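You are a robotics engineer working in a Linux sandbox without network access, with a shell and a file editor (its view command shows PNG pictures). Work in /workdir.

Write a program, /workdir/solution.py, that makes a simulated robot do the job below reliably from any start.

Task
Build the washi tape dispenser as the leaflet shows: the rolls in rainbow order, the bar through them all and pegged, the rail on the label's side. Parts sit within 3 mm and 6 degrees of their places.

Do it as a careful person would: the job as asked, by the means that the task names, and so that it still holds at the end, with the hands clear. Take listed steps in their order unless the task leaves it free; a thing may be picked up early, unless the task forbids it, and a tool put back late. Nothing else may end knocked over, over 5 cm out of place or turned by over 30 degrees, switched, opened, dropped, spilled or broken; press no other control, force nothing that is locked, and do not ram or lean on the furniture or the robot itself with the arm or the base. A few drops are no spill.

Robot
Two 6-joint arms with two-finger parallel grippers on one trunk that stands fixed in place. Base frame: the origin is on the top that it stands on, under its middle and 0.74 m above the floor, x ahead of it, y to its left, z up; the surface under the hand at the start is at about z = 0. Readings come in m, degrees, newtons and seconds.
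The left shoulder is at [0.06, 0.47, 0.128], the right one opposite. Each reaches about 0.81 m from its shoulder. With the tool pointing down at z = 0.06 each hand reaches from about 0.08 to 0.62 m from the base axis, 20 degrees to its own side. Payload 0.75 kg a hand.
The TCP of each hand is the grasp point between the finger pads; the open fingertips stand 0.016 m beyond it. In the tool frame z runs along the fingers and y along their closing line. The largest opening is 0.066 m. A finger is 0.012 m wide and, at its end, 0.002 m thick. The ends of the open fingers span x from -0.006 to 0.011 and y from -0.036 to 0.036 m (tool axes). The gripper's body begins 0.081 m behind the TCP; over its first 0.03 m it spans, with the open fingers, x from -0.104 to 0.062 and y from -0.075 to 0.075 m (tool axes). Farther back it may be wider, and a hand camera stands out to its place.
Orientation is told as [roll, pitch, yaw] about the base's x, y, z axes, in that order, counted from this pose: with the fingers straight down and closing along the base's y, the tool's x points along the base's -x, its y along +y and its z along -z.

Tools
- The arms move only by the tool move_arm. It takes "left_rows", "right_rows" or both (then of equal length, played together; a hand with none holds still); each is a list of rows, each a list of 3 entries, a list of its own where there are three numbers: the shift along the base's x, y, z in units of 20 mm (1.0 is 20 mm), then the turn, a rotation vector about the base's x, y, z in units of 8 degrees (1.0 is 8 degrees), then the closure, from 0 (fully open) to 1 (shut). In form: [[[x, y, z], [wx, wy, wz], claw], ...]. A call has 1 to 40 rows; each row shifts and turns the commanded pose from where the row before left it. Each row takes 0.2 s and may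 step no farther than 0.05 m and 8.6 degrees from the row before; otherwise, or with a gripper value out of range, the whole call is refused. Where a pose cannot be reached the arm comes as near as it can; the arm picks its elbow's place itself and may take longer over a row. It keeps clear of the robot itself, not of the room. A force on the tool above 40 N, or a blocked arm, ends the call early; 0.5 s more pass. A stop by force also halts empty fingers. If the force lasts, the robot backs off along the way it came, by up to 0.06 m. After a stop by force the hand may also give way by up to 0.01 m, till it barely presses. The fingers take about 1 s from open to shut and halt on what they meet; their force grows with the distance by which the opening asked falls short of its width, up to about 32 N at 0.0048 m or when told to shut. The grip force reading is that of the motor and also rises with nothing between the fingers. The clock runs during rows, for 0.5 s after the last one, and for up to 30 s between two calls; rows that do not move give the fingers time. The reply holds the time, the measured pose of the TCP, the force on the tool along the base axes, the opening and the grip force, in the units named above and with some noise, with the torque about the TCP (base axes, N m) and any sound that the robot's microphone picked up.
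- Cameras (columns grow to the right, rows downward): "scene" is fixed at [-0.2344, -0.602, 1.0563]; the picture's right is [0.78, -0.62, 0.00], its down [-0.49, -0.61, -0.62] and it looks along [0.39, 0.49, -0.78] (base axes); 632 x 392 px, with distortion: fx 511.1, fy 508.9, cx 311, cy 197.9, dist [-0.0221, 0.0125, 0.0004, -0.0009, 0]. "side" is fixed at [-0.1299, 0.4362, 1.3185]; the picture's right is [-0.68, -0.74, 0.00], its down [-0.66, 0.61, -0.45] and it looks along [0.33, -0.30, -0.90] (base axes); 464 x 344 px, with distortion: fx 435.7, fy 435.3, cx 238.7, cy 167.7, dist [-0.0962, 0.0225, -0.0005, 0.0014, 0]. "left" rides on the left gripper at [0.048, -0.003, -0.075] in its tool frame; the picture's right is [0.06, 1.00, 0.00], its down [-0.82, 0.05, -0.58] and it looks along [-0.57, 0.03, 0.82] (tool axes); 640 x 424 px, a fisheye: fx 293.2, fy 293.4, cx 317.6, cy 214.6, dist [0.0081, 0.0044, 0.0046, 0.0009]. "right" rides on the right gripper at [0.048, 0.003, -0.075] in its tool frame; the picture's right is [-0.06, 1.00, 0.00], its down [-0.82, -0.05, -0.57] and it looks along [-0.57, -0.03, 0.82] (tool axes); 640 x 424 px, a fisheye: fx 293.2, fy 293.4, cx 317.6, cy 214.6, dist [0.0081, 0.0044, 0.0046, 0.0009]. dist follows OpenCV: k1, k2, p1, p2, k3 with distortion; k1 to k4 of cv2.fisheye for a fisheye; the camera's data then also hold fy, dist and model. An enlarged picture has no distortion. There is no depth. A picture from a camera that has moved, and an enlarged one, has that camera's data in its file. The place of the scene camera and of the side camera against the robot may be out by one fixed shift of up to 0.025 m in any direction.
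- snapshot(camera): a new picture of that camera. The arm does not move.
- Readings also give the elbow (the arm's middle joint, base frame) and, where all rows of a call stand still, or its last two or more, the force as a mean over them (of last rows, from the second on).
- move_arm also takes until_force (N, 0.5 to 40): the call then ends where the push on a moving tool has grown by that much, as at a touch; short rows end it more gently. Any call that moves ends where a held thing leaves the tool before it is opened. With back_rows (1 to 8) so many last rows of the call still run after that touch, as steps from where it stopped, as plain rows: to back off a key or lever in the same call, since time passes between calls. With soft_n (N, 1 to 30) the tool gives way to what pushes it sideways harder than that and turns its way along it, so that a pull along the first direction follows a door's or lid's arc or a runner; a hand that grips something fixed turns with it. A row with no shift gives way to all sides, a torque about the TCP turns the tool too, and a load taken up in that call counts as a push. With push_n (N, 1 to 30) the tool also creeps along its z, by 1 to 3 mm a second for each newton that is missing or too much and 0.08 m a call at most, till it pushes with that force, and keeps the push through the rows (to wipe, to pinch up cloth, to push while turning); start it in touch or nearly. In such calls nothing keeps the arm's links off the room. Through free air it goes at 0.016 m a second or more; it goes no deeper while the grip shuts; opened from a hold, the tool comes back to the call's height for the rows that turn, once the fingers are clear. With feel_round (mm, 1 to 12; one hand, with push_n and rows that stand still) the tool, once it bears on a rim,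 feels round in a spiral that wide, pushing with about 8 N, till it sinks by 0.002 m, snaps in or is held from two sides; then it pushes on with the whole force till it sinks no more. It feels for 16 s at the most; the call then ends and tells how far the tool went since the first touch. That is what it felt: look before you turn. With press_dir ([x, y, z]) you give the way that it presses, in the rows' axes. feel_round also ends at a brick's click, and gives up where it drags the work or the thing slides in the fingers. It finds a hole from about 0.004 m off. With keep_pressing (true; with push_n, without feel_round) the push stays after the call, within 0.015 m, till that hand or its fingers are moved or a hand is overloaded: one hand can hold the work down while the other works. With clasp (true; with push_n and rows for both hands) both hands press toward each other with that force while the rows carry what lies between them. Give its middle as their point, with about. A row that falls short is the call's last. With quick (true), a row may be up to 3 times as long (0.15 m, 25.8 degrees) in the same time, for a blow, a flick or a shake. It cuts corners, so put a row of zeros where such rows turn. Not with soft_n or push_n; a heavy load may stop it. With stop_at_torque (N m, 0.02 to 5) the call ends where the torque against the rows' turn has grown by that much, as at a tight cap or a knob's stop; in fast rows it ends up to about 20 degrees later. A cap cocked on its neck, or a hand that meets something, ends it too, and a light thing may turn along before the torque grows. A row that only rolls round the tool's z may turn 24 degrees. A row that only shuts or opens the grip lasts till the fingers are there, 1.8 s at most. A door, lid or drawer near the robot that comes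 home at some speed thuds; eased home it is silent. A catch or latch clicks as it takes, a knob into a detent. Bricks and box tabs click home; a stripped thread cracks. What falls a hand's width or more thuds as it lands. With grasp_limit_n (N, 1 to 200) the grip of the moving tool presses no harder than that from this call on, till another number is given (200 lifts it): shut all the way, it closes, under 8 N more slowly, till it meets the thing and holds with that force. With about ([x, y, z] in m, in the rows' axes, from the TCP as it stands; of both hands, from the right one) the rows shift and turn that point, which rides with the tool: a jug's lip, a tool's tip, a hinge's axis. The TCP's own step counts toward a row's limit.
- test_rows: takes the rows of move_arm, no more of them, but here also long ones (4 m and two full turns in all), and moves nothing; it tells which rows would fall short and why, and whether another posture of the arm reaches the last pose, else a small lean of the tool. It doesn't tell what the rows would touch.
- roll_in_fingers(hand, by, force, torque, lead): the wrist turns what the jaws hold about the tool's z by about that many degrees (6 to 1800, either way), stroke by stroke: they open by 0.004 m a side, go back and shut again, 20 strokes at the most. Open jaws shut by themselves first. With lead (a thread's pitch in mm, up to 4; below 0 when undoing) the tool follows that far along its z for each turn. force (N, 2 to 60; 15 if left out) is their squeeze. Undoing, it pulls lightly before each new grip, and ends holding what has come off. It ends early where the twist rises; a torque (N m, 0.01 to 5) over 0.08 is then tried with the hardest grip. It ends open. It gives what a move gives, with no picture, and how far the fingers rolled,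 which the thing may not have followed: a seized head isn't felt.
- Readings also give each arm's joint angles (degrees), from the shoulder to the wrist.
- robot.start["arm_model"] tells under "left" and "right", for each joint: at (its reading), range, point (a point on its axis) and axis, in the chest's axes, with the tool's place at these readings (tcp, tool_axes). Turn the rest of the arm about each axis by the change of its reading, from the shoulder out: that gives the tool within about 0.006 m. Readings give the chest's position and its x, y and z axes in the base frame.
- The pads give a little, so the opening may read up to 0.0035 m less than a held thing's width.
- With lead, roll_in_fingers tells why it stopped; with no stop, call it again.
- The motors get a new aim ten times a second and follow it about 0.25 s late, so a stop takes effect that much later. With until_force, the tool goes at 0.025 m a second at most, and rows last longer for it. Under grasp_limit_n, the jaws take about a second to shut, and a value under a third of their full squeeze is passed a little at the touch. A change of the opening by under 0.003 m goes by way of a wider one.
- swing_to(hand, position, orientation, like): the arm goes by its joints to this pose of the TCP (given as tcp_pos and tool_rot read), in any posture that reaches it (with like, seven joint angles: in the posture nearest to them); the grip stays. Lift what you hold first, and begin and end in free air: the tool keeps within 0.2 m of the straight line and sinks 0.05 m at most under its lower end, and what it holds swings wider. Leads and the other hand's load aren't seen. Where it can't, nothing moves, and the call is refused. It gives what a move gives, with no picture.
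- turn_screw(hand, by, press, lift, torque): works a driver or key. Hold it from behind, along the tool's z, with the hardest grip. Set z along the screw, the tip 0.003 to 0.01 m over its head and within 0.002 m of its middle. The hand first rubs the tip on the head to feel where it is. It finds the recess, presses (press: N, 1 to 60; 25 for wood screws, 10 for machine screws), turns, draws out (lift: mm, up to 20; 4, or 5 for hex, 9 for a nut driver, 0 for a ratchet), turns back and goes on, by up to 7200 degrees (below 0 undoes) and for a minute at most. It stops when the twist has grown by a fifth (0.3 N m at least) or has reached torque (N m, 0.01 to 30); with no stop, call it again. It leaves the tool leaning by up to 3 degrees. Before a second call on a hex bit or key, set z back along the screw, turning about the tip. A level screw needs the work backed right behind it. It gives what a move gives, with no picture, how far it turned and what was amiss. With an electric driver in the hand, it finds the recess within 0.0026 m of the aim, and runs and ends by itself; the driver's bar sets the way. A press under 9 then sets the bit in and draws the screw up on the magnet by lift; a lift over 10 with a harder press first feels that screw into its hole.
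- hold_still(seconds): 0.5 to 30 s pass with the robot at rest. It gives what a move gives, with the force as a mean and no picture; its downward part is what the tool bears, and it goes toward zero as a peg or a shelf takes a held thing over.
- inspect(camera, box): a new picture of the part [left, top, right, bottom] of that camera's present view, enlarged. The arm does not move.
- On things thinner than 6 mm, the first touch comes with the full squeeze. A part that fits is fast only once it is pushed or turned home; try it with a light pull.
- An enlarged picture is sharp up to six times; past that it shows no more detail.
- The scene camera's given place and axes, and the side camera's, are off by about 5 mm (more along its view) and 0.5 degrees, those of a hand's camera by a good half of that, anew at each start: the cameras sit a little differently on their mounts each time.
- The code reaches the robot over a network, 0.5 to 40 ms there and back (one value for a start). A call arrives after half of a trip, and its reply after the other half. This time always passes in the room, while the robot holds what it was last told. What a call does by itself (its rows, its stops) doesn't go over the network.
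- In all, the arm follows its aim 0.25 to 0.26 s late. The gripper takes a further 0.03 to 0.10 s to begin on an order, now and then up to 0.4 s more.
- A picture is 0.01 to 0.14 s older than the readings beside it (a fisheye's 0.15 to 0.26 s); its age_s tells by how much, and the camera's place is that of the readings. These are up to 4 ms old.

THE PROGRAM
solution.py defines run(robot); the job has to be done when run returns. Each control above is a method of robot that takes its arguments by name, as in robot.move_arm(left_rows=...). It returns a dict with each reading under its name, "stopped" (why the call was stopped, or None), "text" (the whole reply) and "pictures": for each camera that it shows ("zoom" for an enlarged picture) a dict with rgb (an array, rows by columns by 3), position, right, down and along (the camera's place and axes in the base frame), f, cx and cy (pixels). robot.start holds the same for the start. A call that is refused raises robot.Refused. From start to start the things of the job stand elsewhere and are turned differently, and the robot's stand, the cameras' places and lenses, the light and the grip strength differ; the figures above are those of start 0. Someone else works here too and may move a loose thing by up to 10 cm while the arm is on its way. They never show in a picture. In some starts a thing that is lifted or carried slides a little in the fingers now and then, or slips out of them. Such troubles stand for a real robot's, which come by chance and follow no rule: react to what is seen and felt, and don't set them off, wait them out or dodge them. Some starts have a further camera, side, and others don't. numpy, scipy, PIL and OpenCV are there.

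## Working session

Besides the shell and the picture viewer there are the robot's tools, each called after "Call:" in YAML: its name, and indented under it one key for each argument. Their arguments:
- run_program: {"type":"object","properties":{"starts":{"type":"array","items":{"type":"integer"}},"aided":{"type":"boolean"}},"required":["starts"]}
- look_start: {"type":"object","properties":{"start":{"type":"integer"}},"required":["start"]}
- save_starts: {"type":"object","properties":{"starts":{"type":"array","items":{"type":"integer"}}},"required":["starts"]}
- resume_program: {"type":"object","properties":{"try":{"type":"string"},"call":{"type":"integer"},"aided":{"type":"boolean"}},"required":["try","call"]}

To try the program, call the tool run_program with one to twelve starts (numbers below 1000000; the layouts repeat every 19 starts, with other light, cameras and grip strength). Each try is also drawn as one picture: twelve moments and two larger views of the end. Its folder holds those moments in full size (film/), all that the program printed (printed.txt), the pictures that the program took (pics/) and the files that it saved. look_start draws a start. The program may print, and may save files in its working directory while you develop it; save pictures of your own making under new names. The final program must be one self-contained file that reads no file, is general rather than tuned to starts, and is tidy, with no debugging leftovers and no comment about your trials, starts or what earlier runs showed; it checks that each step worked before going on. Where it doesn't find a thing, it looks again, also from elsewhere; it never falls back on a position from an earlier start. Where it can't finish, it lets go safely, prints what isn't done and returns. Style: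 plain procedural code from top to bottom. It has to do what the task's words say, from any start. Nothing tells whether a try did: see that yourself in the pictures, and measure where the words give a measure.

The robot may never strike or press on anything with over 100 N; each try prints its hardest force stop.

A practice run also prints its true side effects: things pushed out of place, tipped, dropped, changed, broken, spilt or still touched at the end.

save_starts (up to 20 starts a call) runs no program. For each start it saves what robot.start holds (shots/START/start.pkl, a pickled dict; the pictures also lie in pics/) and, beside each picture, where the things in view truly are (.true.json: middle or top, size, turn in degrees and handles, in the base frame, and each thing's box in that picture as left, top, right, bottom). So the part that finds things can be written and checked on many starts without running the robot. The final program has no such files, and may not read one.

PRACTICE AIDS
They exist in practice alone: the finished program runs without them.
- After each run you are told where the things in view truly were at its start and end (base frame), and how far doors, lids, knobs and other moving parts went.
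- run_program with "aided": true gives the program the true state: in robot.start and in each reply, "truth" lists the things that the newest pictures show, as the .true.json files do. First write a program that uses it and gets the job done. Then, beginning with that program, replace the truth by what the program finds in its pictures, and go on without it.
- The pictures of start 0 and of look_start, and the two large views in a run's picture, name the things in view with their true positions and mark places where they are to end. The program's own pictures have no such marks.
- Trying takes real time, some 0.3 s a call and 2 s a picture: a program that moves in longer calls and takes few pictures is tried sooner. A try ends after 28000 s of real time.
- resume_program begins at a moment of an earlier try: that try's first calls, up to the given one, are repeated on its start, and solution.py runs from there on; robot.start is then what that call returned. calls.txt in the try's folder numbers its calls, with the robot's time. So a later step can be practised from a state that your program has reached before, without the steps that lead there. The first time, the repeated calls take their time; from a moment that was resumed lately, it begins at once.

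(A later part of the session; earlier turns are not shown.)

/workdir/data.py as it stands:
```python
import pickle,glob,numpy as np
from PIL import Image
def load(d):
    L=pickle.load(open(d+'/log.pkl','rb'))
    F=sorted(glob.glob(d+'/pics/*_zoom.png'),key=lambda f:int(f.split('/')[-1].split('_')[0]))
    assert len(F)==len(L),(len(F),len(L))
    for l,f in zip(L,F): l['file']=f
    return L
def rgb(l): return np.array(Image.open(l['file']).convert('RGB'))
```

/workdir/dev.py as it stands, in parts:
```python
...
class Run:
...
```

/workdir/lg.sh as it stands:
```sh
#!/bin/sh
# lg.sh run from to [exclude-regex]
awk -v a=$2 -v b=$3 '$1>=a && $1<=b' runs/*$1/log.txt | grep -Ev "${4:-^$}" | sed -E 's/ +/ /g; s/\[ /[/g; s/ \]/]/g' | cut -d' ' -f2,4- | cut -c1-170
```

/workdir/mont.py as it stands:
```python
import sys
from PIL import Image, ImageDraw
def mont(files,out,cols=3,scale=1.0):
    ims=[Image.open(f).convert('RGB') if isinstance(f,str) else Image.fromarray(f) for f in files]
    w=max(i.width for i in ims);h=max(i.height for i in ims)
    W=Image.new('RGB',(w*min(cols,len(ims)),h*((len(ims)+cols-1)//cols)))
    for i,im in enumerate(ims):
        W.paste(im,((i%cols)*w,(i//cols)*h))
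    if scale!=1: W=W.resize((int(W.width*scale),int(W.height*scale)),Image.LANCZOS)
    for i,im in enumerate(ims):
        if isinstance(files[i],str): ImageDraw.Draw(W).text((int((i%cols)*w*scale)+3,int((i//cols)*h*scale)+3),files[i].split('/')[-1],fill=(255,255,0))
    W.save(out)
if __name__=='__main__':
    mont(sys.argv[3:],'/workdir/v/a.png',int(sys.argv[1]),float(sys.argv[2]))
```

```bash
cd /workdir && cat src/c_arm.py src/g_motion.py
```

```text
# ---------------------------------------------------------------- the arms

UPPER_ARM, FOREARM, HAND = np.hypot(300, 60), 300.0, 199.8
JOINT_LOW = np.array([-170, -85, 14, -150, 15, -166]) * DEG
JOINT_HIGH = np.array([170, 78, 160, 150, 121, 166]) * DEG
DROOP = np.array([0, 0.003, 0.00136, 0.0065, 0.00245, 0]) * DEG
OPENING, FINGERTIP = 66.0, 16.0

PADS = shift(x=3.2, z=10)
FINGERS = {s: make_shape([np.vstack([block((-1.4, 8.6), (0, 1.55 * s), [FINGERTIP]),
                                     block((-23, 20.7), (5.9 * s, 27.8 * s), [-44]),
                                     block((-23, 21), (6.5 * s, 28 * s), [-54]),
                                     block((-16, 16), (6.5 * s, 28 * s), [-81])])], pitch=2) for s in BOTH}
PALM = make_shape([block((-24, 24), (-75, 75), (-112, -81)), block((20, 63), (-18, 18), (-100, -68)),
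                   block((-112, -20), (-25, 25), (-160, -102)), block((-40, 32), (-36, 36), (-235, -100))], pitch=8)
FOREARM_TUBE = make_shape([block((-30, 30), (-30, 30), (-FOREARM, 0))], pitch=15)
MAST = make_shape([turned((r, low), (r, high), corners=12)
                   for r, low, high in ((48, 0, 40), (35, 40, 480), (110, 480, 750))], pitch=10)
SHOULDER = make_shape([turned((100, 0), (100, 12), corners=12), turned((70, 12), (70, 170), corners=12)], pitch=10)


def forward(arm, q):
    """The tool's pose at these joint angles, and the step in its own frame that each joint gives it."""
    waist = rotation(Z * q[0])
    elbow = arm.shoulder + UPPER_ARM * waist @ rotation(Y * q[1])[:, 2]
    forearm = waist @ rotation(Y * (q[1] + q[2])) @ rotation(Z * q[3])
    wrist = elbow + FOREARM * forearm[:, 2]
    R = forearm @ rotation(Y * q[4]) @ rotation(Z * q[5])
    tcp = wrist + HAND * R[:, 2]
    axes = np.array([Z, waist[:, 1], waist[:, 1], forearm[:, 2], forearm[:, 1], R[:, 2]])
    levers = tcp - np.array([arm.shoulder, arm.shoulder, elbow, wrist, wrist, wrist])
    return pose(R, tcp), np.c_[np.cross(axes, levers) @ R, axes @ R].T


def joints_for(arm, T):
    """The joint angles, elbow up, for one tool pose or a stack of them."""
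    wrist = T[..., :3, 3] - HAND * T[..., :3, 2] - arm.shoulder
    waist, out = np.arctan2(wrist[..., 1], wrist[..., 0]), np.hypot(wrist[..., 0], wrist[..., 1])
    span = out ** 2 + wrist[..., 2] ** 2
    elbow = np.arccos(np.clip((span - UPPER_ARM ** 2 - FOREARM ** 2) / (2 * UPPER_ARM * FOREARM), -1, 1))
    lift = np.arctan2(out, wrist[..., 2]) - np.arctan2(FOREARM * np.sin(elbow), UPPER_ARM + FOREARM * np.cos(elbow))
    c, s, C, S = (f(a)[..., None] for a in (waist, lift + elbow) for f in (np.cos, np.sin))
    ahead, y = c * T[..., 0, :3] + s * T[..., 1, :3], c * T[..., 1, :3] - s * T[..., 0, :3]
    x, z = C * ahead - S * T[..., 2, :3], S * ahead + C * T[..., 2, :3]
    return np.stack([waist, lift, elbow, np.arctan2(y[..., 2], x[..., 2]), np.arccos(np.clip(z[..., 2], -1, 1)),
                     np.arctan2(z[..., 1], -z[..., 0])], -1)


def command_for(arm, q, lead=0):
    """The pose to command for the soft joints to bear the arm's weight at these angles, each led on by so much."""
    T, J = forward(arm, q)
    levers = (adjoint(pose(T[:3, :3]) @ shift(z=120)) @ J)[2] + (0, 117, 0, 0, 0, 0)
    return forward(arm, np.clip(q + lead + DROOP * levers, JOINT_LOW - 3 * DEG, JOINT_HIGH + 3 * DEG))[0]


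def joint_room(q):
    """Degrees to the nearest joint limit."""
    return np.minimum(q - JOINT_LOW, JOINT_HIGH - q).min(-1) / DEG


def fingers_at(T, width):
    return [(FINGERS[s], T @ shift(y=s * width / 2)) for s in BOTH]


def hand_at(T, width):
    return fingers_at(T, width) + [(PALM, T)]


def opening_for(grip):
    return min(OPENING, grip.width + 13)


def read_pose(reading, side):
    roll, pitch, yaw = reading[side + '_tool_rot']
    return (shift(*np.multiply(reading[side + '_tcp_pos'], 1000))
            @ turn(Z, yaw) @ turn(Y, pitch) @ turn(X, roll) @ turn(Y, 180))


def camera_pose(picture):
    u, _, v = np.linalg.svd(np.c_[picture['right'], picture['down'], picture['along']])
    return pose(u @ v, np.multiply(picture['position'], 1000))


# ---------------------------------------------------------------- moving the arms

FRICTION = np.array([0.15, 0.68, 0.42, 0.14, 0.2, 0.17]) * DEG


class Setback(Exception):
    """A step went wrong; the part in question is taken up anew."""


def take_reading(job, reading):
    job.reading = reading
    for arm in job.arms:
        set_joints(job, arm, joints_for(arm, read_pose(reading, arm.side)))
        arm.width = 1000 * reading[arm.side + '_gripper_width']


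def rows_to(arm, aims):
    """The rows that take an arm's command through these poses."""
    rows = []
    for aim in aims:
        move, spin = aim[:3, 3] - arm.aim[:3, 3], rotvec(aim[:3, :3] @ arm.aim[:3, :3].T) / DEG
        count = int(max(np.linalg.norm(move) / 49, np.linalg.norm(spin) / 8.5)) + 1
        rows += [[(move / 20 / count).tolist(), (spin / 8 / count).tolist(), arm.claw]] * count
        arm.aim = aim
    return rows


def play(job, *moves):
    """Plays each (arm, aims) together; it is a setback if the robot stops or can't reach."""
    rows = [rows_to(arm, aims) for arm, aims in moves]
    count = max(map(len, rows))
    rows = {arm.side + '_rows': own + rows_to(arm, [arm.aim] * (count - len(own)))
            for (arm, _), own in zip(moves, rows)}
    for first in range(0, count, 40):
        take_reading(job, job.robot.move_arm(**{key: own[first:first + 40] for key, own in rows.items()}))
        stopped = job.reading['stopped']
        if stopped or 'out of reach' in job.reading['text']:
            for arm, _ in moves:
                arm.aim = read_pose(job.reading, arm.side) if stopped else command_for(arm, arm.q)
            raise Setback(stopped.split(';')[0] if stopped else 'a pose was out of reach')


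def leads_for(arm, signs):
    """How far each joint's command must run ahead for it to turn one way or the other against its friction."""
    return FRICTION * signs + (arm.drag[0] * (1 - signs) + arm.drag[1] * (1 + signs)) / 2


def learn_drag(arm, signs, wanted):
    """Corrects the leads of the joints that were turned by how far they ended from their aim."""
    arm.drag = np.clip(arm.drag + 0.35 * np.array([signs < -0.9, signs > 0.9]) * (wanted - arm.q), -DEG, DEG)


def joints_to(arm, T):
    """The joint readings at which the tool truly has the pose T."""
    return joints_for(arm, T @ inverse(arm.tool.T)) - arm.offset


def follow(job, *moves, free=True):
    """Moves each (arm, joint path), leading every joint by its friction, which is learnt in free air."""
    signs = [np.clip(np.diff([arm.q, *path], axis=0) / (0.03 * DEG), -1, 1) for arm, path in moves]
    aims = [[command_for(arm, q, lead) for q, lead in zip(path, leads_for(arm, own))]
            for (arm, path), own in zip(moves, signs)]
    play(job, *((arm, own + own[-1:]) for (arm, _), own in zip(moves, aims)))
    for (arm, path), own in zip(moves, signs):
        if np.abs(path[-1] - arm.q).max() > 8 * DEG and gap(forward(arm, arm.q)[0], arm.aim)[0] > 25:
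            raise Setback(f'the {arm.side} arm fell short of its aim')
        if free:
            learn_drag(arm, own[-1], path[-1])


def joint_line(arm, start, end, mm=40, degrees=7.5):
    """Joint angles on the straight way between two postures, in steps of the tool no larger than given."""
    poses = [forward(arm, q)[0] for q in np.linspace(start, end, 7)]
    steps = np.array([gap(A, B) for A, B in zip(poses, poses[1:])]) / (mm, degrees)
    return list(np.linspace(start, end, int(6 * steps.max()) + 2)[1:])


def slide(job, arm, goal, mm=12, free=True):
    """Moves the tool straight to a pose, by so many mm a row."""
    start = world(arm.tool)
    step = step_of(inverse(start) @ goal)
    count = int(max(np.linalg.norm(step[:3]) / mm, np.linalg.norm(step[3:]) / (5 * DEG))) + 1
    follow(job, (arm, [joints_to(arm, start @ nudge(step * (k + 1) / count)) for k in range(count)]), free=free)


def settle(job, arm, goal, point, mm, degrees):
    """Brings the tool to a pose within these errors at a point of the room, about the room's axes.
    Joints stick and jump, so each try moves as few of them as will do. Says whether any try was needed."""
    lever, extra = apply(inverse(goal), point), np.zeros((2, 6))
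    allowed = np.r_[np.ones(3) * mm, np.ones(3) * degrees * DEG]
    uses = np.array(list(itertools.product((0, 1), repeat=6)))
    for attempt in range(10):
        T = world(arm.tool)
        error = np.r_[point - apply(T, lever), rotvec(goal[:3, :3] @ T[:3, :3].T)] / allowed
        if np.abs(error).max() < 1 + 0.1 * attempt:
            return attempt > 0
        J = adjoint(shift(*-apply(T, lever)) @ T) @ forward(arm, arm.q + arm.offset)[1] / allowed[:, None]
        steps = np.linalg.pinv(J * uses[:, None], 1e-6) @ error * uses
        step = steps[np.argmin(np.sum((error - steps @ J.T) ** 2, 1) + uses @ [0.25, 0.5, 0.6, 0.25, 0.3, 0.15]
                               + np.sum((steps / (3 * DEG)) ** 2, 1))]
        wanted, signs, ways = arm.q + step, np.sign(step), np.array([step < 0, step > 0])
        slack = leads_for(arm, 0 * signs) - (0, 0.25 * DEG, 0, 0, 0, 0)
        lead = leads_for(arm, signs) + np.sum(ways * extra, 0)
        play(job, (arm, [command_for(arm, arm.q, slack), command_for(arm, wanted, lead)]))
        learn_drag(arm, signs, wanted)
        extra = np.clip(extra + 0.45 * ways * (wanted - arm.q), -0.5 * DEG, 0.5 * DEG)
    return True


def set_fingers(job, arm, width):
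    arm.claw = float(np.clip(1 - width / OPENING, 0, 1))
    play(job, (arm, [arm.aim] * 2))


def tool_looking(arm, eye, target, ahead):
    """The tool pose whose camera looks from eye at target, clear of the fingers, which lie toward ahead."""
    sight = unit(np.subtract(target, eye))
    right = unit(np.cross(ahead, sight))
    return pose(np.c_[right, np.cross(sight, right), sight], eye) @ turn(X, -25) @ inverse(arm.camera.T)


def home_joints(arm):
    return joints_for(arm, shift(260, arm.shoulder[1], 230) @ turn(Y, 180))
```

```bash
cd /workdir && ./lg.sh 018_start42 184 198; echo ======; ./lg.sh 018_start43 436 460; echo =====; ./lg.sh 018_start44 553 576
```

```text
186 see base r185:s0.80 c0.74 L536 d0.4/0.0 l186:s0.85 c0.72 L222 d0.4/0.1
186 see red roll r185:s0.82 c0.61 L97 d0.3/0.6
186 see red roll l186:s0.88 c0.55 L53 d0.1/0.3
186 watch -> [0.4 -0.7 -1.1 -0.2 0.1 0.] 
186 gives_way -> True 0 -0.4 [0. 0. 0.] 
188 slide -> [1.2 -0.1 -0.3 0. -0. 0.4] 
191 see base r190:s0.84 c0.79 L632 d0.7/0.4 l191:s0.78 c0.69 L477 d0.6/0.2
191 see red roll r190:s0.94 c0.95 L112 d0.3/0.1
191 see red roll l191:s0.92 c0.80 L96 d0.1/0.1
191 watch -> [-0.1 0.6 -0.7 -0.1 0. 0.] 
191 mount -> DONE red roll [-0. 0. -0. 0. 0. -0.] [5s]
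191 mount orange roll
191 grip_values -> [inf 0.8 4.8 inf inf 8.8] 
191 first_grip -> 
192 take_hold left orange roll pad[19.5 -0. 0.] z[-1. 0. 0.] y[0. 0. 1.] q[-67.2 -7.4 132.2 -1. 55.2 97.6]
193 SETBACK the left arm fell short of its aim
194 mount orange roll
194 grip_values -> [inf 0.8 4.8 inf inf 8.8] 
194 first_grip -> 
194 take_hold left orange roll pad[19.5 -0. 0.] z[-1. 0. 0.] y[0. 0. 1.] q[-67.2 -7.1 132.1 -1.1 55.2 97.9]
195 SETBACK the left arm fell short of its aim
196 mount orange roll
196 grip_values -> [inf 0.8 4.8 inf inf 8.8] 
196 first_grip -> 
196 take_hold left orange roll pad[19.5 -0. 0.] z[-1. 0. 0.] y[0. 0. 1.] q[-67.2 -7.1 132.1 -1.1 55.2 97.9]
197 SETBACK the left arm fell short of its aim
198 mount orange roll
198 grip_values -> [inf 0.8 4.8 inf inf 8.8] 
198 first_grip -> 
198 take_hold left orange roll pad[19.5 -0. 0.] z[-1. 0. 0.] y[0. 0. 1.] q[-67.2 -7.1 132.1 -1.1 55.2 97.9]
======
437 slide -> [-0.1 -0. -0.8 0.5 0.7 0.2] 
440 see base l439:s0.82 c0.78 L669 d0.7/0.4 r440:s0.83 c0.82 L473 d0.2/0.1
440 see red roll l439:s0.93 c0.93 L111 d0.4/0.5
440 see red roll r440:s0.93 c0.94 L127 d0.4/0.3
440 watch -> [0.4 1. -0.3 -0. 0.4 -0.] 
440 mount -> DONE red roll [0. 0. 0. -0. 0. -0.] [4s]
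440 mount orange roll
440 grip_values -> [0.8 1. 5. 4.8 8.8 9.] 
440 first_grip -> 
441 take_hold left orange roll pad[0. 0. 0.] z[-1. 0. -0.3] y[0. -1. -0.] q[-46.9 -8.1 138.8 11. 59.4 38.3]
444 see orange roll l444:s0.89 c0.93 L142 d6.2/0.8
444 see violet roll l444:s0.93 c0.91 L153 d2.8/0.3
444 see roll holder l444:s0.93 c0.88 L691 d2.4/0.3
445 slide -> [-0.2 1.2 1.3 0.1 0.1 0.2] 
447 see orange roll l447:s0.82 c0.70 L142 d0.6/0.9
448 SETBACK a pose was out of reach
449 slide -> [-1.9 1.3 -6. 0.5 0.8 -0.5] 
450 mount orange roll
450 grip_values -> [0.8 1. 5. 4.8 8.8 9.] 
450 first_grip -> 
450 take_hold left orange roll pad[0. 0. 0.] z[-1. 0. -0.3] y[0. -1. -0.] q[-47.8 -6.8 138. 11.1 59.4 37.3]
453 see orange roll l453:s0.92 c0.92 L106 d2.4/0.2
453 see violet roll l453:s0.93 c0.92 L155 d0.6/0.4
453 see roll holder l453:s0.93 c0.87 L662 d1.7/0.2
454 slide -> [-1.8 -0.3 -4.6 0.7 0.5 -0.5] 
456 see orange roll l456:s0.88 c0.93 L134 d0.6/1.1
457 settle -> [0.2 -0.8 -2.3 0.8 -0.3 0.1] 
458 SETBACK a pose was out of reach
459 slide -> [-0.8 1.5 0.3 -0.3 0.3 -0.5] 
460 mount orange roll
460 grip_values -> [0.8 1. 5. 4.8 8.8 9.] 
460 first_grip -> 
460 take_hold left orange roll pad[0. 0. 0.] z[-1. 0. -0.3] y[0. -1. -0.] q[-47.5 -7.1 138.2 10.7 59. 37.8]
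=====
557 see base r554:s0.64 c0.52 L441 d1.7/0.4 r557:s0.78 c0.67 L469 d1.0/0.2
557 see first cheek r554:s0.85 c0.79 L127 d1.1/0.5 r557:s0.87 c0.85 L127 d0.9/0.2
557 see second cheek r554:s0.80 c0.74 L95 d0.5/0.2 r557:s0.91 c0.92 L94 d0.5/0.3
557 see red roll r554:s0.84 c0.93 L99 d1.0/0.7 r557:s0.76 c0.90 L109 d0.8/0.5
557 see orange roll r554:s0.84 c0.88 L117 d0.7/0.3 r557:s0.67 c0.90 L108 d0.6/0.3
557 see yellow roll r554:s0.92 c0.97 L129 d0.7/1.0 r557:s0.85 c0.96 L109 d1.9/0.9
557 see green roll r554:s0.94 c0.98 L108 d0.5/0.3 r557:s0.85 c0.97 L113 d1.7/0.1
557 see blue roll r554:s0.88 c0.98 L144 d1.2/2.1 r557:s0.89 c0.97 L113 d0.9/2.4
557 see violet roll r554:s0.84 c0.98 L112 d1.7/0.3 r557:s0.94 c0.98 L108 d0.9/0.1
557 look_over -> 
0 cheek True [0.3 0.1 -0.1 0.5 0.1 -0.2]
0 cheek True [-0.2 0.4 -0.2 0.7 -0.6 -0.2]
0 roll True [-0. 0.5 -0.5 0.4 1. 0.]
0 roll True [-0.1 -1.4 0. 0.1 -0. 0.]
0 roll True [0.1 0. 0.3 -0.4 0.6 -0.]
0 roll True [-0.1 0.7 0.2 0.1 0.2 -0.]
0 roll True [-0.2 -0.9 0.3 0.9 -1. 0.]
0 roll True [-0.1 -1.3 0.2 -0.2 -0.2 0.] 
557 mount first cheek
557 mount -> DONE first cheek [0.3 0.1 -0.1 0.5 0.1 -0.2] 
557 mount second cheek
557 mount -> DONE second cheek [-0.2 0.4 -0.2 0.7 -0.6 -0.2] 
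557 mount red roll
557 mount -> DONE red roll [-0. 0.5 -0.5 0.4 1. 0.] 
557 mount orange roll
557 mount -> DONE orange roll [-0.1 -1.4 0. 0.1 -0. 0.] 
557 mount yellow roll
557 mount -> DONE yellow roll [0.1 0. 0.3 -0.4 0.6 -0.] 
557 mount green roll
557 mount -> DONE green roll [-0.1 0.7 0.2 0.1 0.2 -0.] 
557 mount blue roll
557 mount -> DONE blue roll [-0.2 -0.9 0.3 0.9 -1. 0.] 
557 mount violet roll
557 mount -> DONE violet roll [-0.1 -1.3 0.2 -0.2 -0.2 0.] 
557 mount bar
560 see bar r560:s0.93 c0.93 L358 d1.0/0.1
563 see bar r563:s0.92 c0.94 L366 d0.7/0.1
563 grip_values -> [1.1 1. 5. 5.1 9.1 9.] 
563 first_grip -> 
564 take_hold right bar pad[83. 0. 0.] z[0. 0. -1.] y[0. -1. 0.] q[32.6 -12.4 143.6 -4.4 49.9 -32.7]
567 see bar r567:s0.91 c0.94 L315 d0.3/0.1
567 see bar rest r567:s0.81 c0.70 L425 d0.7/0.3
567 see rail r567:s0.93 c0.98 L210 d0.3/0.1
568 SETBACK a pose was out of reach
569 slide -> [-0.4 -2.3 -0.7 0.2 -0.1 -0.6] 
570 mount bar
570 grip_values -> [1.1 1. 5. 5.1 9.1 9.] 
570 first_grip -> 
570 take_hold right bar pad[83. 0. 0.] z[0. 0. -1.] y[0. -1. 0.] q[32.8 -12.3 143.7 -4.5 49.7 -32.6]
573 see bar r573:s0.93 c0.93 L314 d0.6/0.1
573 see bar rest r573:s0.80 c0.68 L430 d0.3/0.4
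573 see rail r573:s0.93 c0.98 L216 d0.2/0.1
574 SETBACK a pose was out of reach
575 slide -> [-0.3 -0.4 0.3 -0.2 0.1 0.4] 
576 mount bar
576 grip_values -> [1.1 1. 5. 5.1 9.1 9.] 
576 first_grip -> 
576 take_hold right bar pad[83. 0. 0.] z[0. 0. -1.] y[0. -1. 0.] q[32.8 -12.3 143.7 -4.5 49.6 -32.6]
```

```bash
cd /workdir && cat src/h_plan.py
```

```text
# ---------------------------------------------------------------- planning ways, views and grips

STANDOFF, LIFT = 70.0, 65.0


def obstacles(job, *but):
    things = [thing for thing in found_things(job) if not any(thing is each for each in but)]
    return [(thing.shape, world(thing)) for thing in things] + [*job.fixtures.values(), (WALL, shift())]


def body_of(arm, q):
    """The hand, the forearm and the load of an arm at these joint readings."""
    T = forward(arm, q + arm.offset)[0] @ arm.tool.T
    forearm = T @ shift(z=-HAND) @ turn(Z, -q[5] / DEG) @ turn(Y, -q[4] / DEG)
    return hand_at(T, arm.width) + [(FOREARM_TUBE, forearm)] + ([(arm.held.shape, T @ arm.held.T)] if arm.held else [])


def room_for(bodies, others):
    return clearance(bodies, others, min(FAR, lowest(bodies)))


def detours(arm, start, end):
    """Lists of postures to go by, the shorter ones first."""
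    up, home = np.array([0, -12, -4, 0, 0, 0]) * DEG, home_joints(arm)
    yield []
    for k in (1, 2):
        yield [(start + end) / 2 + k * up]
        yield [start + k * up, end + k * up]
    yield [start + up, home, end + up]
    for offsets in np.random.default_rng(0).normal(size=(60, 2, 6)) * [10, 12, 12, 15, 15, 25] * DEG:
        yield list(np.linspace(start, end, 7)[[1, 5]] + 1.5 * up + offsets)


def route(job, arm, end, margin=22):
    """A path of joint readings to a posture that keeps a margin from all things, but for its ends; or None."""
    other = other_arm(job, arm)
    others = obstacles(job, arm.held, other.held) + body_of(other, other.q)
    ends = [(q, room_for(body_of(arm, q), others) - 2) for q in (arm.q, end)]

    def is_free(q):
        least = min(margin, *(room + 2.3 * margin * np.abs(q - at).max() for at, room in ends))
        return room_for(body_of(arm, q), others) > least

    for detour in detours(arm, arm.q, end):
        corners = [arm.q, *(np.clip(q, JOINT_LOW, JOINT_HIGH) for q in detour), end]
        legs = list(zip(corners, corners[1:]))
        if all(is_free(q) for a, b in legs for q in joint_line(arm, a, b, 20)):
            return [q for a, b in legs for q in joint_line(arm, a, b) + [b]][:-1]
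    return None


def travel(job, arm, end):
    path = route(job, arm, end) or route(job, arm, end, 8)
    if path is None:
        raise Setback(f'the {arm.side} arm has no free way')
    follow(job, (arm, path))


def posture_costs(q):
    room = joint_room(q)
    return np.where(room > 1, np.maximum(18 - room, 0) ** 2 / 70, np.inf)


def cheapest(costs, count):
    """The indices of the lowest finite costs."""
    order = np.argsort(costs, axis=None, kind='stable')[:count]
    return [np.unravel_index(k, costs.shape) for k in order if np.isfinite(costs.flat[k])]


VIEWPOINTS = np.array([turn(Z, bearing) @ turn(Y, 90 + slope) @ shift(z=-distance) @ turn(Z, roll) @ turn(X, -22)
                       for distance in (150, 190, 240, 300, 380, 470) for bearing in range(0, 360, 20)
                       for slope in (25, 38, 52, 68) for roll in range(0, 360, 45)])


def viewpoint(job, arms, points, sides, distance, tried=(), busy=(), screens=()):
    """One of the arms and a posture from which its camera sees the points well: from about that distance, from
    one of the wished sides but none that an eye has tried, clear of the busy bodies and past the screens,
    which stand for the other hand where it is going to be. None if there is none."""
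    cameras, offsets, rated = shift(*points.mean(0)) @ VIEWPOINTS, VIEWPOINTS[:, :3, 3], []
    wish = (np.abs(np.linalg.norm(offsets, axis=1) - distance) / 110
            - 4 * (unit(offsets) @ unit(np.array(sides)).T).max(1)
            + sum(3 * (unit(offsets) @ unit(eye - points.mean(0)) > 0.85) for eye in tried))
    for arm in arms:
        other = other_arm(job, arm)
        others = obstacles(job, other.held) + body_of(other, other.q) + [*busy]
        hiding = obstacles(job, other.held) + (screens or body_of(other, other.q))
        q = joints_to(arm, cameras @ inverse(arm.camera.T))
        costs = wish + posture_costs(q) + 0.2 * np.abs(q - arm.q).max(1)
        clear = (k for k in cheapest(costs, 1200) if room_for(body_of(arm, q[k]), others) > 28)
        for k in itertools.islice(clear, 60):
            back = inverse(cameras[k])
            seen = unblocked(apply(back, points), [(shape, back @ T, 4 if shape is PALM else -0.5) for shape, T in hiding])
            seen &= apply(back, points) @ (0, 1, 0.85) > 0
            rated.append(Record(cost=costs[k] - 8 * seen.mean(), arm=arm, q=q[k]))
    rated.sort(key=lambda each: each.cost)
    return next((each for each in rated[:3] + rated[3::4] if route(job, each.arm, each.q)), None)


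def crowding(tool, grip, way, others, floor):
    """The cost of how near a hand comes to other things at a grip, on its way there and with its load."""
    fingers = fingers_at(tool, opening_for(grip)) + fingers_at(tool, grip.width)
    if lowest(fingers) < floor - 0.5 or lowest([(PALM, tool)]) < 10:
        return np.inf
    carried = [shift(*way * k) @ tool for k in np.linspace(0, 1, int(np.linalg.norm(way) / 45) + 2)[1:]]
    near = clearance(fingers + [finger for T in carried for finger in fingers_at(T, grip.width)], others, 8)
    if near < -0.7:
        return np.inf
    far = clearance([(PALM, T) for T in [tool, tool @ shift(z=-STANDOFF), *carried]], others, 24)
    grazing = max(1.2 - near, floor + 0.7 - lowest(fingers), 0)
    return (8 - near) ** 2 / 16 + (24 - far) ** 2 / 60 + 6 * grazing if far > 7 else np.inf


def hold_costs(job, thing, grips, poses, way):
    """For each arm, pose of a thing and grip, the cost of holding it there and carrying it along a way."""
    tools = np.array(poses)[:, None] @ np.array([grip.T for grip in grips])
    lean, costs = np.arccos(np.clip(-tools[..., 2, 2], -1, 1)) / DEG, []
    for arm in job.arms:
        q = joints_to(arm, np.array([tools, shift(*way) @ tools, tools @ shift(z=-STANDOFF)]))
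        fit = (lean < 70) & (np.abs(tools[..., 2, 1]) < 0.6) & (np.abs(q - q[0]).max((0, -1)) < 60 * DEG)
        costs.append(np.where(fit, posture_costs(q).max(0), np.inf))
    costs = np.array(costs) + (lean / 40) ** 2 + 5 * np.abs(tools[..., 2, 1]) + [grip.cost for grip in grips]
    others, floor, known = obstacles(job, thing), min(lowest([(thing.shape, poses[0])]), 0), {}
    for k, n in np.argwhere(np.isfinite(costs).any(0)):
        key = (tools[k, n].round(2) + 0.0).tobytes()
        if key not in known:
            known[key] = crowding(tools[k, n], grips[n], way, others, floor)
        costs[:, k, n] += known[key]
    return costs


def placing_costs(job, step, grips):
    """For each way in, arm, way round of the part and grip, the cost of putting a part in its place."""
    part, costs = step.part, []
    for way in step.ways:
        start, end = (shift(*along_base(step, way * out)) @ seat_of(step) for out in (step.start, max(step.end, 0)))
        blocked = np.inf if clearance([(part.shape, start)], obstacles(job, part)) < 2 else 0
        costs.append(hold_costs(job, part, grips, end @ np.array(part.same), (start - end)[:3, 3]) + blocked)
    return np.array(costs)


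def handover_costs(given, taken):
    """A guess at how well each of some grips can hand a part over to each of others."""
    def apart(depth, first=0, second=0):
        return cdist(*([apply(grip.T, (3, s * grip.width / 2, depth)) for grip in grips]
                       for grips, s in ((given, first), (taken, second))))

    angle = np.arccos(np.clip(np.inner(*([grip.T[:3, 2] for grip in grips] for grips in (given, taken))), -1, 1)) / DEG
    pads = np.min([apart(10, *sides) for sides in itertools.product(BOTH, BOTH)], 0)
    knuckles, palms = apart(-40), apart(-100)
    costs = 4 + (np.maximum(angle - 110, 0) / 25) ** 2 + (np.maximum(185 - palms, 0) / 25) ** 2
    return np.where((pads > 13) & (knuckles > 60) & (palms > 130), costs + np.maximum(25 - pads, 0) / 4, np.inf)


MEETINGS = np.array([shift(x, y, z) @ turn(Y, back) @ turn(X, over) @ turn(Z, skew)
                     for x in (190, 260, 330) for y in (-70, 0, 70) for z in (120, 170, 230)
                     for back in (-25, 0, 25, 50, 75) for over in (-20, 0, 20) for skew in (-20, 0, 20)])


def meeting(job, part, giver, given, taken, room):
    """The giver's joint readings at which the other hand can take a part from it. None if there are none."""
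    if clearance(hand_at(given.T, opening_for(given)) + fingers_at(given.T, given.width),
                 hand_at(taken.T, opening_for(taken)) + fingers_at(taken.T, taken.width), 5) < room:
        return None
    if clearance([(PALM, given.T)], [(PALM, taken.T)]) < 15:
        return None
    left, right = (taken.T, given.T) if giver.number else (given.T, taken.T)
    y = unit(apply(left, -HAND * Z) - apply(right, -HAND * Z))
    z = unit(np.cross(y, np.cross(y, left[:3, 2] + right[:3, 2] + 0.01 * left[:3, 0])))
    poses = MEETINGS @ inverse(pose(np.c_[np.cross(y, z), y, z], (given.T[:3, 3] + taken.T[:3, 3]) / 2))
    q = np.array([joints_to(arm, poses @ grip.T @ shift(z=-back))
                  for arm, grip in ((giver, given), (other_arm(job, giver), taken)) for back in (0, STANDOFF)])
    others = obstacles(job, part)
    for k in cheapest(2 * posture_costs(q).max(0) + MEETINGS[:, 2, 3] / 100 + 0.3 * np.abs(q[..., 3]).max(0), 80):
        hands = [body for grip in (given, taken) for back in (0, STANDOFF)
                 for body in hand_at(poses[k] @ grip.T @ shift(z=-back), OPENING)]
        if room_for(hands + [(part.shape, poses[k])], others) > 28:
            return q[0][k]
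    return None


def grip_values(job, step):
    """For none, one and two handovers to come, each arm and each grip: the cost of getting the part placed."""
    values, pairs = [placing_costs(job, step, step.part.grips).min((0, 2))], handover_costs(*[step.part.grips] * 2)
    for _ in range(2):
        values.append((pairs + values[-1][::-1, None]).min(2) + [grip.cost for grip in step.part.grips])
    return np.array(values)


def next_handover(job, part, giver, given, values, room=2.5):
    """The best grip for the other hand, given the values still open, and the giver's posture for it, or None."""
    taker = other_arm(job, giver)
    for left, n in cheapest(handover_costs([given], part.grips) + values[:, taker.number], 40):
        q = meeting(job, part, giver, given, part.grips[n], room)
        if q is not None and (left == 0 or next_handover(job, part, taker, part.grips[n], values[:left])):
            return part.grips[n], q
    return None


def first_grip(job, part, values, way):
    """The arm and the grip to pick a part up with: one that leads to its place, or else any."""
    picks = hold_costs(job, part, part.grips, [world(part)], way)[:, 0]
    for left, a, n in cheapest(values + picks, 60):
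        if left == 0 or next_handover(job, part, job.arms[a], part.grips[n], values[:left]):
            return job.arms[a], part.grips[n]
    for a, n in cheapest(picks, 1):
        return job.arms[a], part.grips[n]
    miss_thing(job, part)
    raise Setback(f'no hand can get at the {part.name}')


def resting_place(job, arm):
    """A pose for what a hand holds on a free spot of the table, between the arms if that can be.
    If the grip allows none in which it lies firm, one in which it just touches will do."""
    part, others = arm.held, obstacles(job, arm.held)
    spots = np.array(list(itertools.product(range(100, 560, 40), range(-560, 561, 40))))
    spots = [spot for spot in spots[np.argsort(np.linalg.norm(spots - (260, 0), axis=1))]
             if clearance([(PEG, shift(*spot))], others) >= FAR]
    firm = [rest @ same for rest, _, _ in part.rests[:2] for same in part.same + part.twins]
    for attitudes, spot in itertools.product((firm, [turn(Y, 180) @ pose(part.T[:3, :3])]), spots[:60]):
        poses = np.array([shift(*spot, 1.5 - lowest([(part.shape, T)])) @ turn(Z, yaw) @ T
                          for T in attitudes for yaw in range(0, 360, 30)])
        for k, _ in cheapest(hold_costs(job, part, [present_grip(arm)], poses, Z * LIFT)[arm.number], 12):
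            if clearance([(part.shape, poses[k])], others) >= FAR:
                return poses[k]
    raise Setback(f'there is no room to lay the {part.name} down')
```

```bash
cd /workdir && cat dev.py | head -70; cat exp/rec.py; cat jq.py; cat > t1.py <<'EOF'
import dev,sys,numpy as np
np.set_printoptions(precision=1,suppress=True,linewidth=200)
for run,ns in (('018_start42',[192,193,195]),('018_start43',[448,458]),('018_start44',[568,574])):
    R=dev.Run(run)
    for n in ns:
        c=R.C[n]
        print(run,n,[ (k if not isinstance(k,dict) else list(k)[:6]) for k in c] if isinstance(c,(list,tuple)) else list(c))
EOF
./py t1.py
```

```text
import glob,sys,pickle,time
import os
for f in sorted(glob.glob('/workdir/%s/*.py'%os.environ.get('SRC','src'))): exec(compile(open(f).read(),f,'exec'))
from PIL import Image
from mont import mont
from data import load,rgb
np.set_printoptions(precision=2,suppress=True,linewidth=200)
def draw_edges(job,view,things=None,scale=1,crop=None,gain=1):
    im=cv2.resize(np.uint8(np.clip(view.rgb*gain,0,255)),None,fx=scale,fy=scale,interpolation=cv2.INTER_CUBIC)
    for th in things if things is not None else found_things(job):
        e=visible_edges(view,th,relative(job,th,view.arm.camera)[0],blockers_of(job,view,th) if th.at is not None else [])
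        for u,s in zip(e.pixels,e.outline): cv2.circle(im,tuple(np.round(((u+.5)*scale-.5)*16).astype(int).tolist()),10,(255,0,255) if s else (0,255,255),-1,cv2.LINE_AA,4)
    return im
def old_job(d):
    n=int(d.split('start')[1]);start=pickle.load(open(f'/workdir/shots/{n}/start.pkl','rb'))
    job=make_job(Record(start=start));L=[l for l in load(d) if l['cam'] in('left','right')];V=[]
    for l in L:
        for a in job.arms: a.q=joints_for(a,read_pose(l['read'],a.side))
        v=make_view(job,job.arms[l['cam']=='right'],dict(l['pic'],rgb=rgb(l)));v.l=l;V.append(v)
    for a in job.arms: a.table=table_tone([v for v in V if v.arm is a])
    return job,V
def old_attend(job,v):
    for a,q in zip(job.arms,v.joints): set_joints(job,a,q);a.width=1000*v.l['read'][a.side+'_gripper_width']
def calls(d):
    out=[];f=open(d+'/calls.pkl','rb')
    while True:
        try: out.append(pickle.load(f))
        except Exception: return out
def picfile(d,C,i): return sorted(glob.glob(d+'/pics/*_zoom.png'),key=lambda f:int(f.split('/')[-1].split('_')[0]))[sum(c[0]=='inspect' for c in C[:i])]
def picture(d,C,i): return dict(C[i][2]['pictures']['zoom'],rgb=np.array(Image.open(picfile(d,C,i)).convert('RGB')))
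def survey_job(d):
    C=calls(d);job=make_job(Record(start=C[0][2]));V=[];job.truth={}
    for i,(n,kw,r) in enumerate(C):
        if len(V)>19: break
        if n=='move_arm': take_reading(job,r)
        if n=='inspect':
            V.append(make_view(job,job.arms[kw['camera']=='right'],picture(d,C,i)));V[-1].reading=job.reading;V[-1].n=i
        for t in r.get('truth') or []: job.truth[t['name'],tuple(t['centre'])]=t
    for a in job.arms: a.table=table_tone([v for v in V[:16] if v.arm is a])
    return job,V
TN={'roll':'dotted tape roll','holder':None,'bar':'spindle bar','cheek':'end cheek','rail':'notched rail','base':'dispenser base','rest':None,'peg':'lock peg','leaflet':None}
def truth_of(truths,th):
    name=TN[th.name.split()[-1]] or th.name;p=apply(world(th),th.shape.middle)
    c=[t for t in truths if t['name']==name]
    if not c: return None,None
    t=min(c,key=lambda t:np.linalg.norm(np.array(t['centre'])*1000-p));return t,p-np.array(t['centre'])*1000
def snap(job):
    ix={id(f):k for k,f in enumerate(job.frames)}
    return np.float32(job.cov),[{k:(ix.get(id(v)) if k in('parent','held') else v) for k,v in vars(f).items() if k in('T','parent','held','q','offset','width','table','found','known','astray','sag','grip','claw')} for f in job.frames],job.fixtures.get('leaflet',(0,None))[1]
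def s6(v): return np.r_[v[:3],v[3:]/DEG]
def unsnap(job,st):
    job.cov=np.float64(st[0]);job.cov+=1e-6*np.diag(np.diag(job.cov))
    for f,d in zip(job.frames,st[1]): vars(f).update({k:(None if v is None else job.frames[v]) if k in('parent','held') else v for k,v in d.items()})
    if st[2] is not None: job.fixtures['leaflet']=(LEAFLET,st[2])
class Run:
    def __init__(s,d):
        s.d=d=sorted(glob.glob(f'/workdir/runs/*{d}'))[-1];s.C=calls(d);s.S={};f=open(d+'/states.pkl','rb')
        while True:
            try: n,st=pickle.load(f);s.S[n]=st
            except Exception: break
        s.job=make_job(Record(start=s.C[0][2]));s.steps=steps_of(s.job)
    def at(s,n):
        unsnap(s.job,s.S[n]);s.job.reading=[c[2] for c in s.C[:n] if c[0]!='inspect'][-1]
        return s.job,make_view(s.job,s.job.arms[s.C[n][1]['camera']=='right'],picture(s.d,s.C,n))


import pickle, time
class Recorder:
    """logs every call and reply (without pixels) for replay"""
    def __init__(s,robot):
        s.robot=robot;s.start=robot.start;s.Refused=robot.Refused;s.f=open('calls.pkl','wb');s.n=0;s.truth={}
        s.dump('start',{},robot.start)
    def dump(s,name,kw,r):
        pickle.dump((name,kw,{k:({c:{a:b for a,b in p.items() if a!='rgb'} for c,p in v.items()} if k=='pictures' else v) for k,v in r.items()}),s.f);s.f.flush()
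    def __getattr__(s,name):
        def call(**kw):
            r=getattr(s.robot,name)(**kw);s.n+=1;s.dump(name,kw,r);s.last=r;return r
        return call
from dev import *
def seq(R,side):
    a=R.job.arms[side=='right'];T=read_pose(R.C[0][2],side);q0=joints_for(a,T);out=[]
    for i,(n,kw,r) in enumerate(R.C):
        if n not in('move_arm','hold_still'): continue
        cs=[]
        for p,w,c in kw.get(side+'_rows',[]):
            T=pose(rotation(np.array(w)*8*DEG)@T[:3,:3],T[:3,3]+20*np.array(p));cs.append(joints_for(a,T))
        q=joints_for(a,read_pose(r,side));out.append(Record(i=i,cmd=joints_for(a,T),cs=cs,q=q,q0=q0,T=T,t=r['clock'],r=r));q0=q
    return out
if __name__=='__main__':
    R=Run(sys.argv[1]);a=R.job.arms[sys.argv[2]=='right']
    for s in seq(R,sys.argv[2]):
        if int(sys.argv[3])<=s.i<=int(sys.argv[4]): print(s.i,len(s.cs),'dq',' '.join('%5.2f'%v for v in (s.q-s.q0)/DEG),' e',' '.join('%5.2f'%v for v in (s.cmd-s.q)/DEG))
018_start42 192 ['move_arm', ['right_rows'], ['stopped', 'text', 'clock', 'left_tcp_pos', 'left_tool_rot', 'left_contact_force']]
018_start42 193 ['move_arm', ['left_rows'], ['stopped', 'text', 'clock', 'left_tcp_pos', 'left_tool_rot', 'left_contact_force']]
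018_start42 195 ['move_arm', ['left_rows'], ['stopped', 'text', 'clock', 'left_tcp_pos', 'left_tool_rot', 'left_contact_force']]
018_start43 448 ['move_arm', ['left_rows'], ['stopped', 'text', 'clock', 'left_tcp_pos', 'left_tool_rot', 'left_contact_force']]
018_start43 458 ['move_arm', ['left_rows'], ['stopped', 'text', 'clock', 'left_tcp_pos', 'left_tool_rot', 'left_contact_force']]
018_start44 568 ['move_arm', ['right_rows'], ['stopped', 'text', 'clock', 'left_tcp_pos', 'left_tool_rot', 'left_contact_force']]
018_start44 574 ['move_arm', ['right_rows'], ['stopped', 'text', 'clock', 'left_tcp_pos', 'left_tool_rot', 'left_contact_force']]
```

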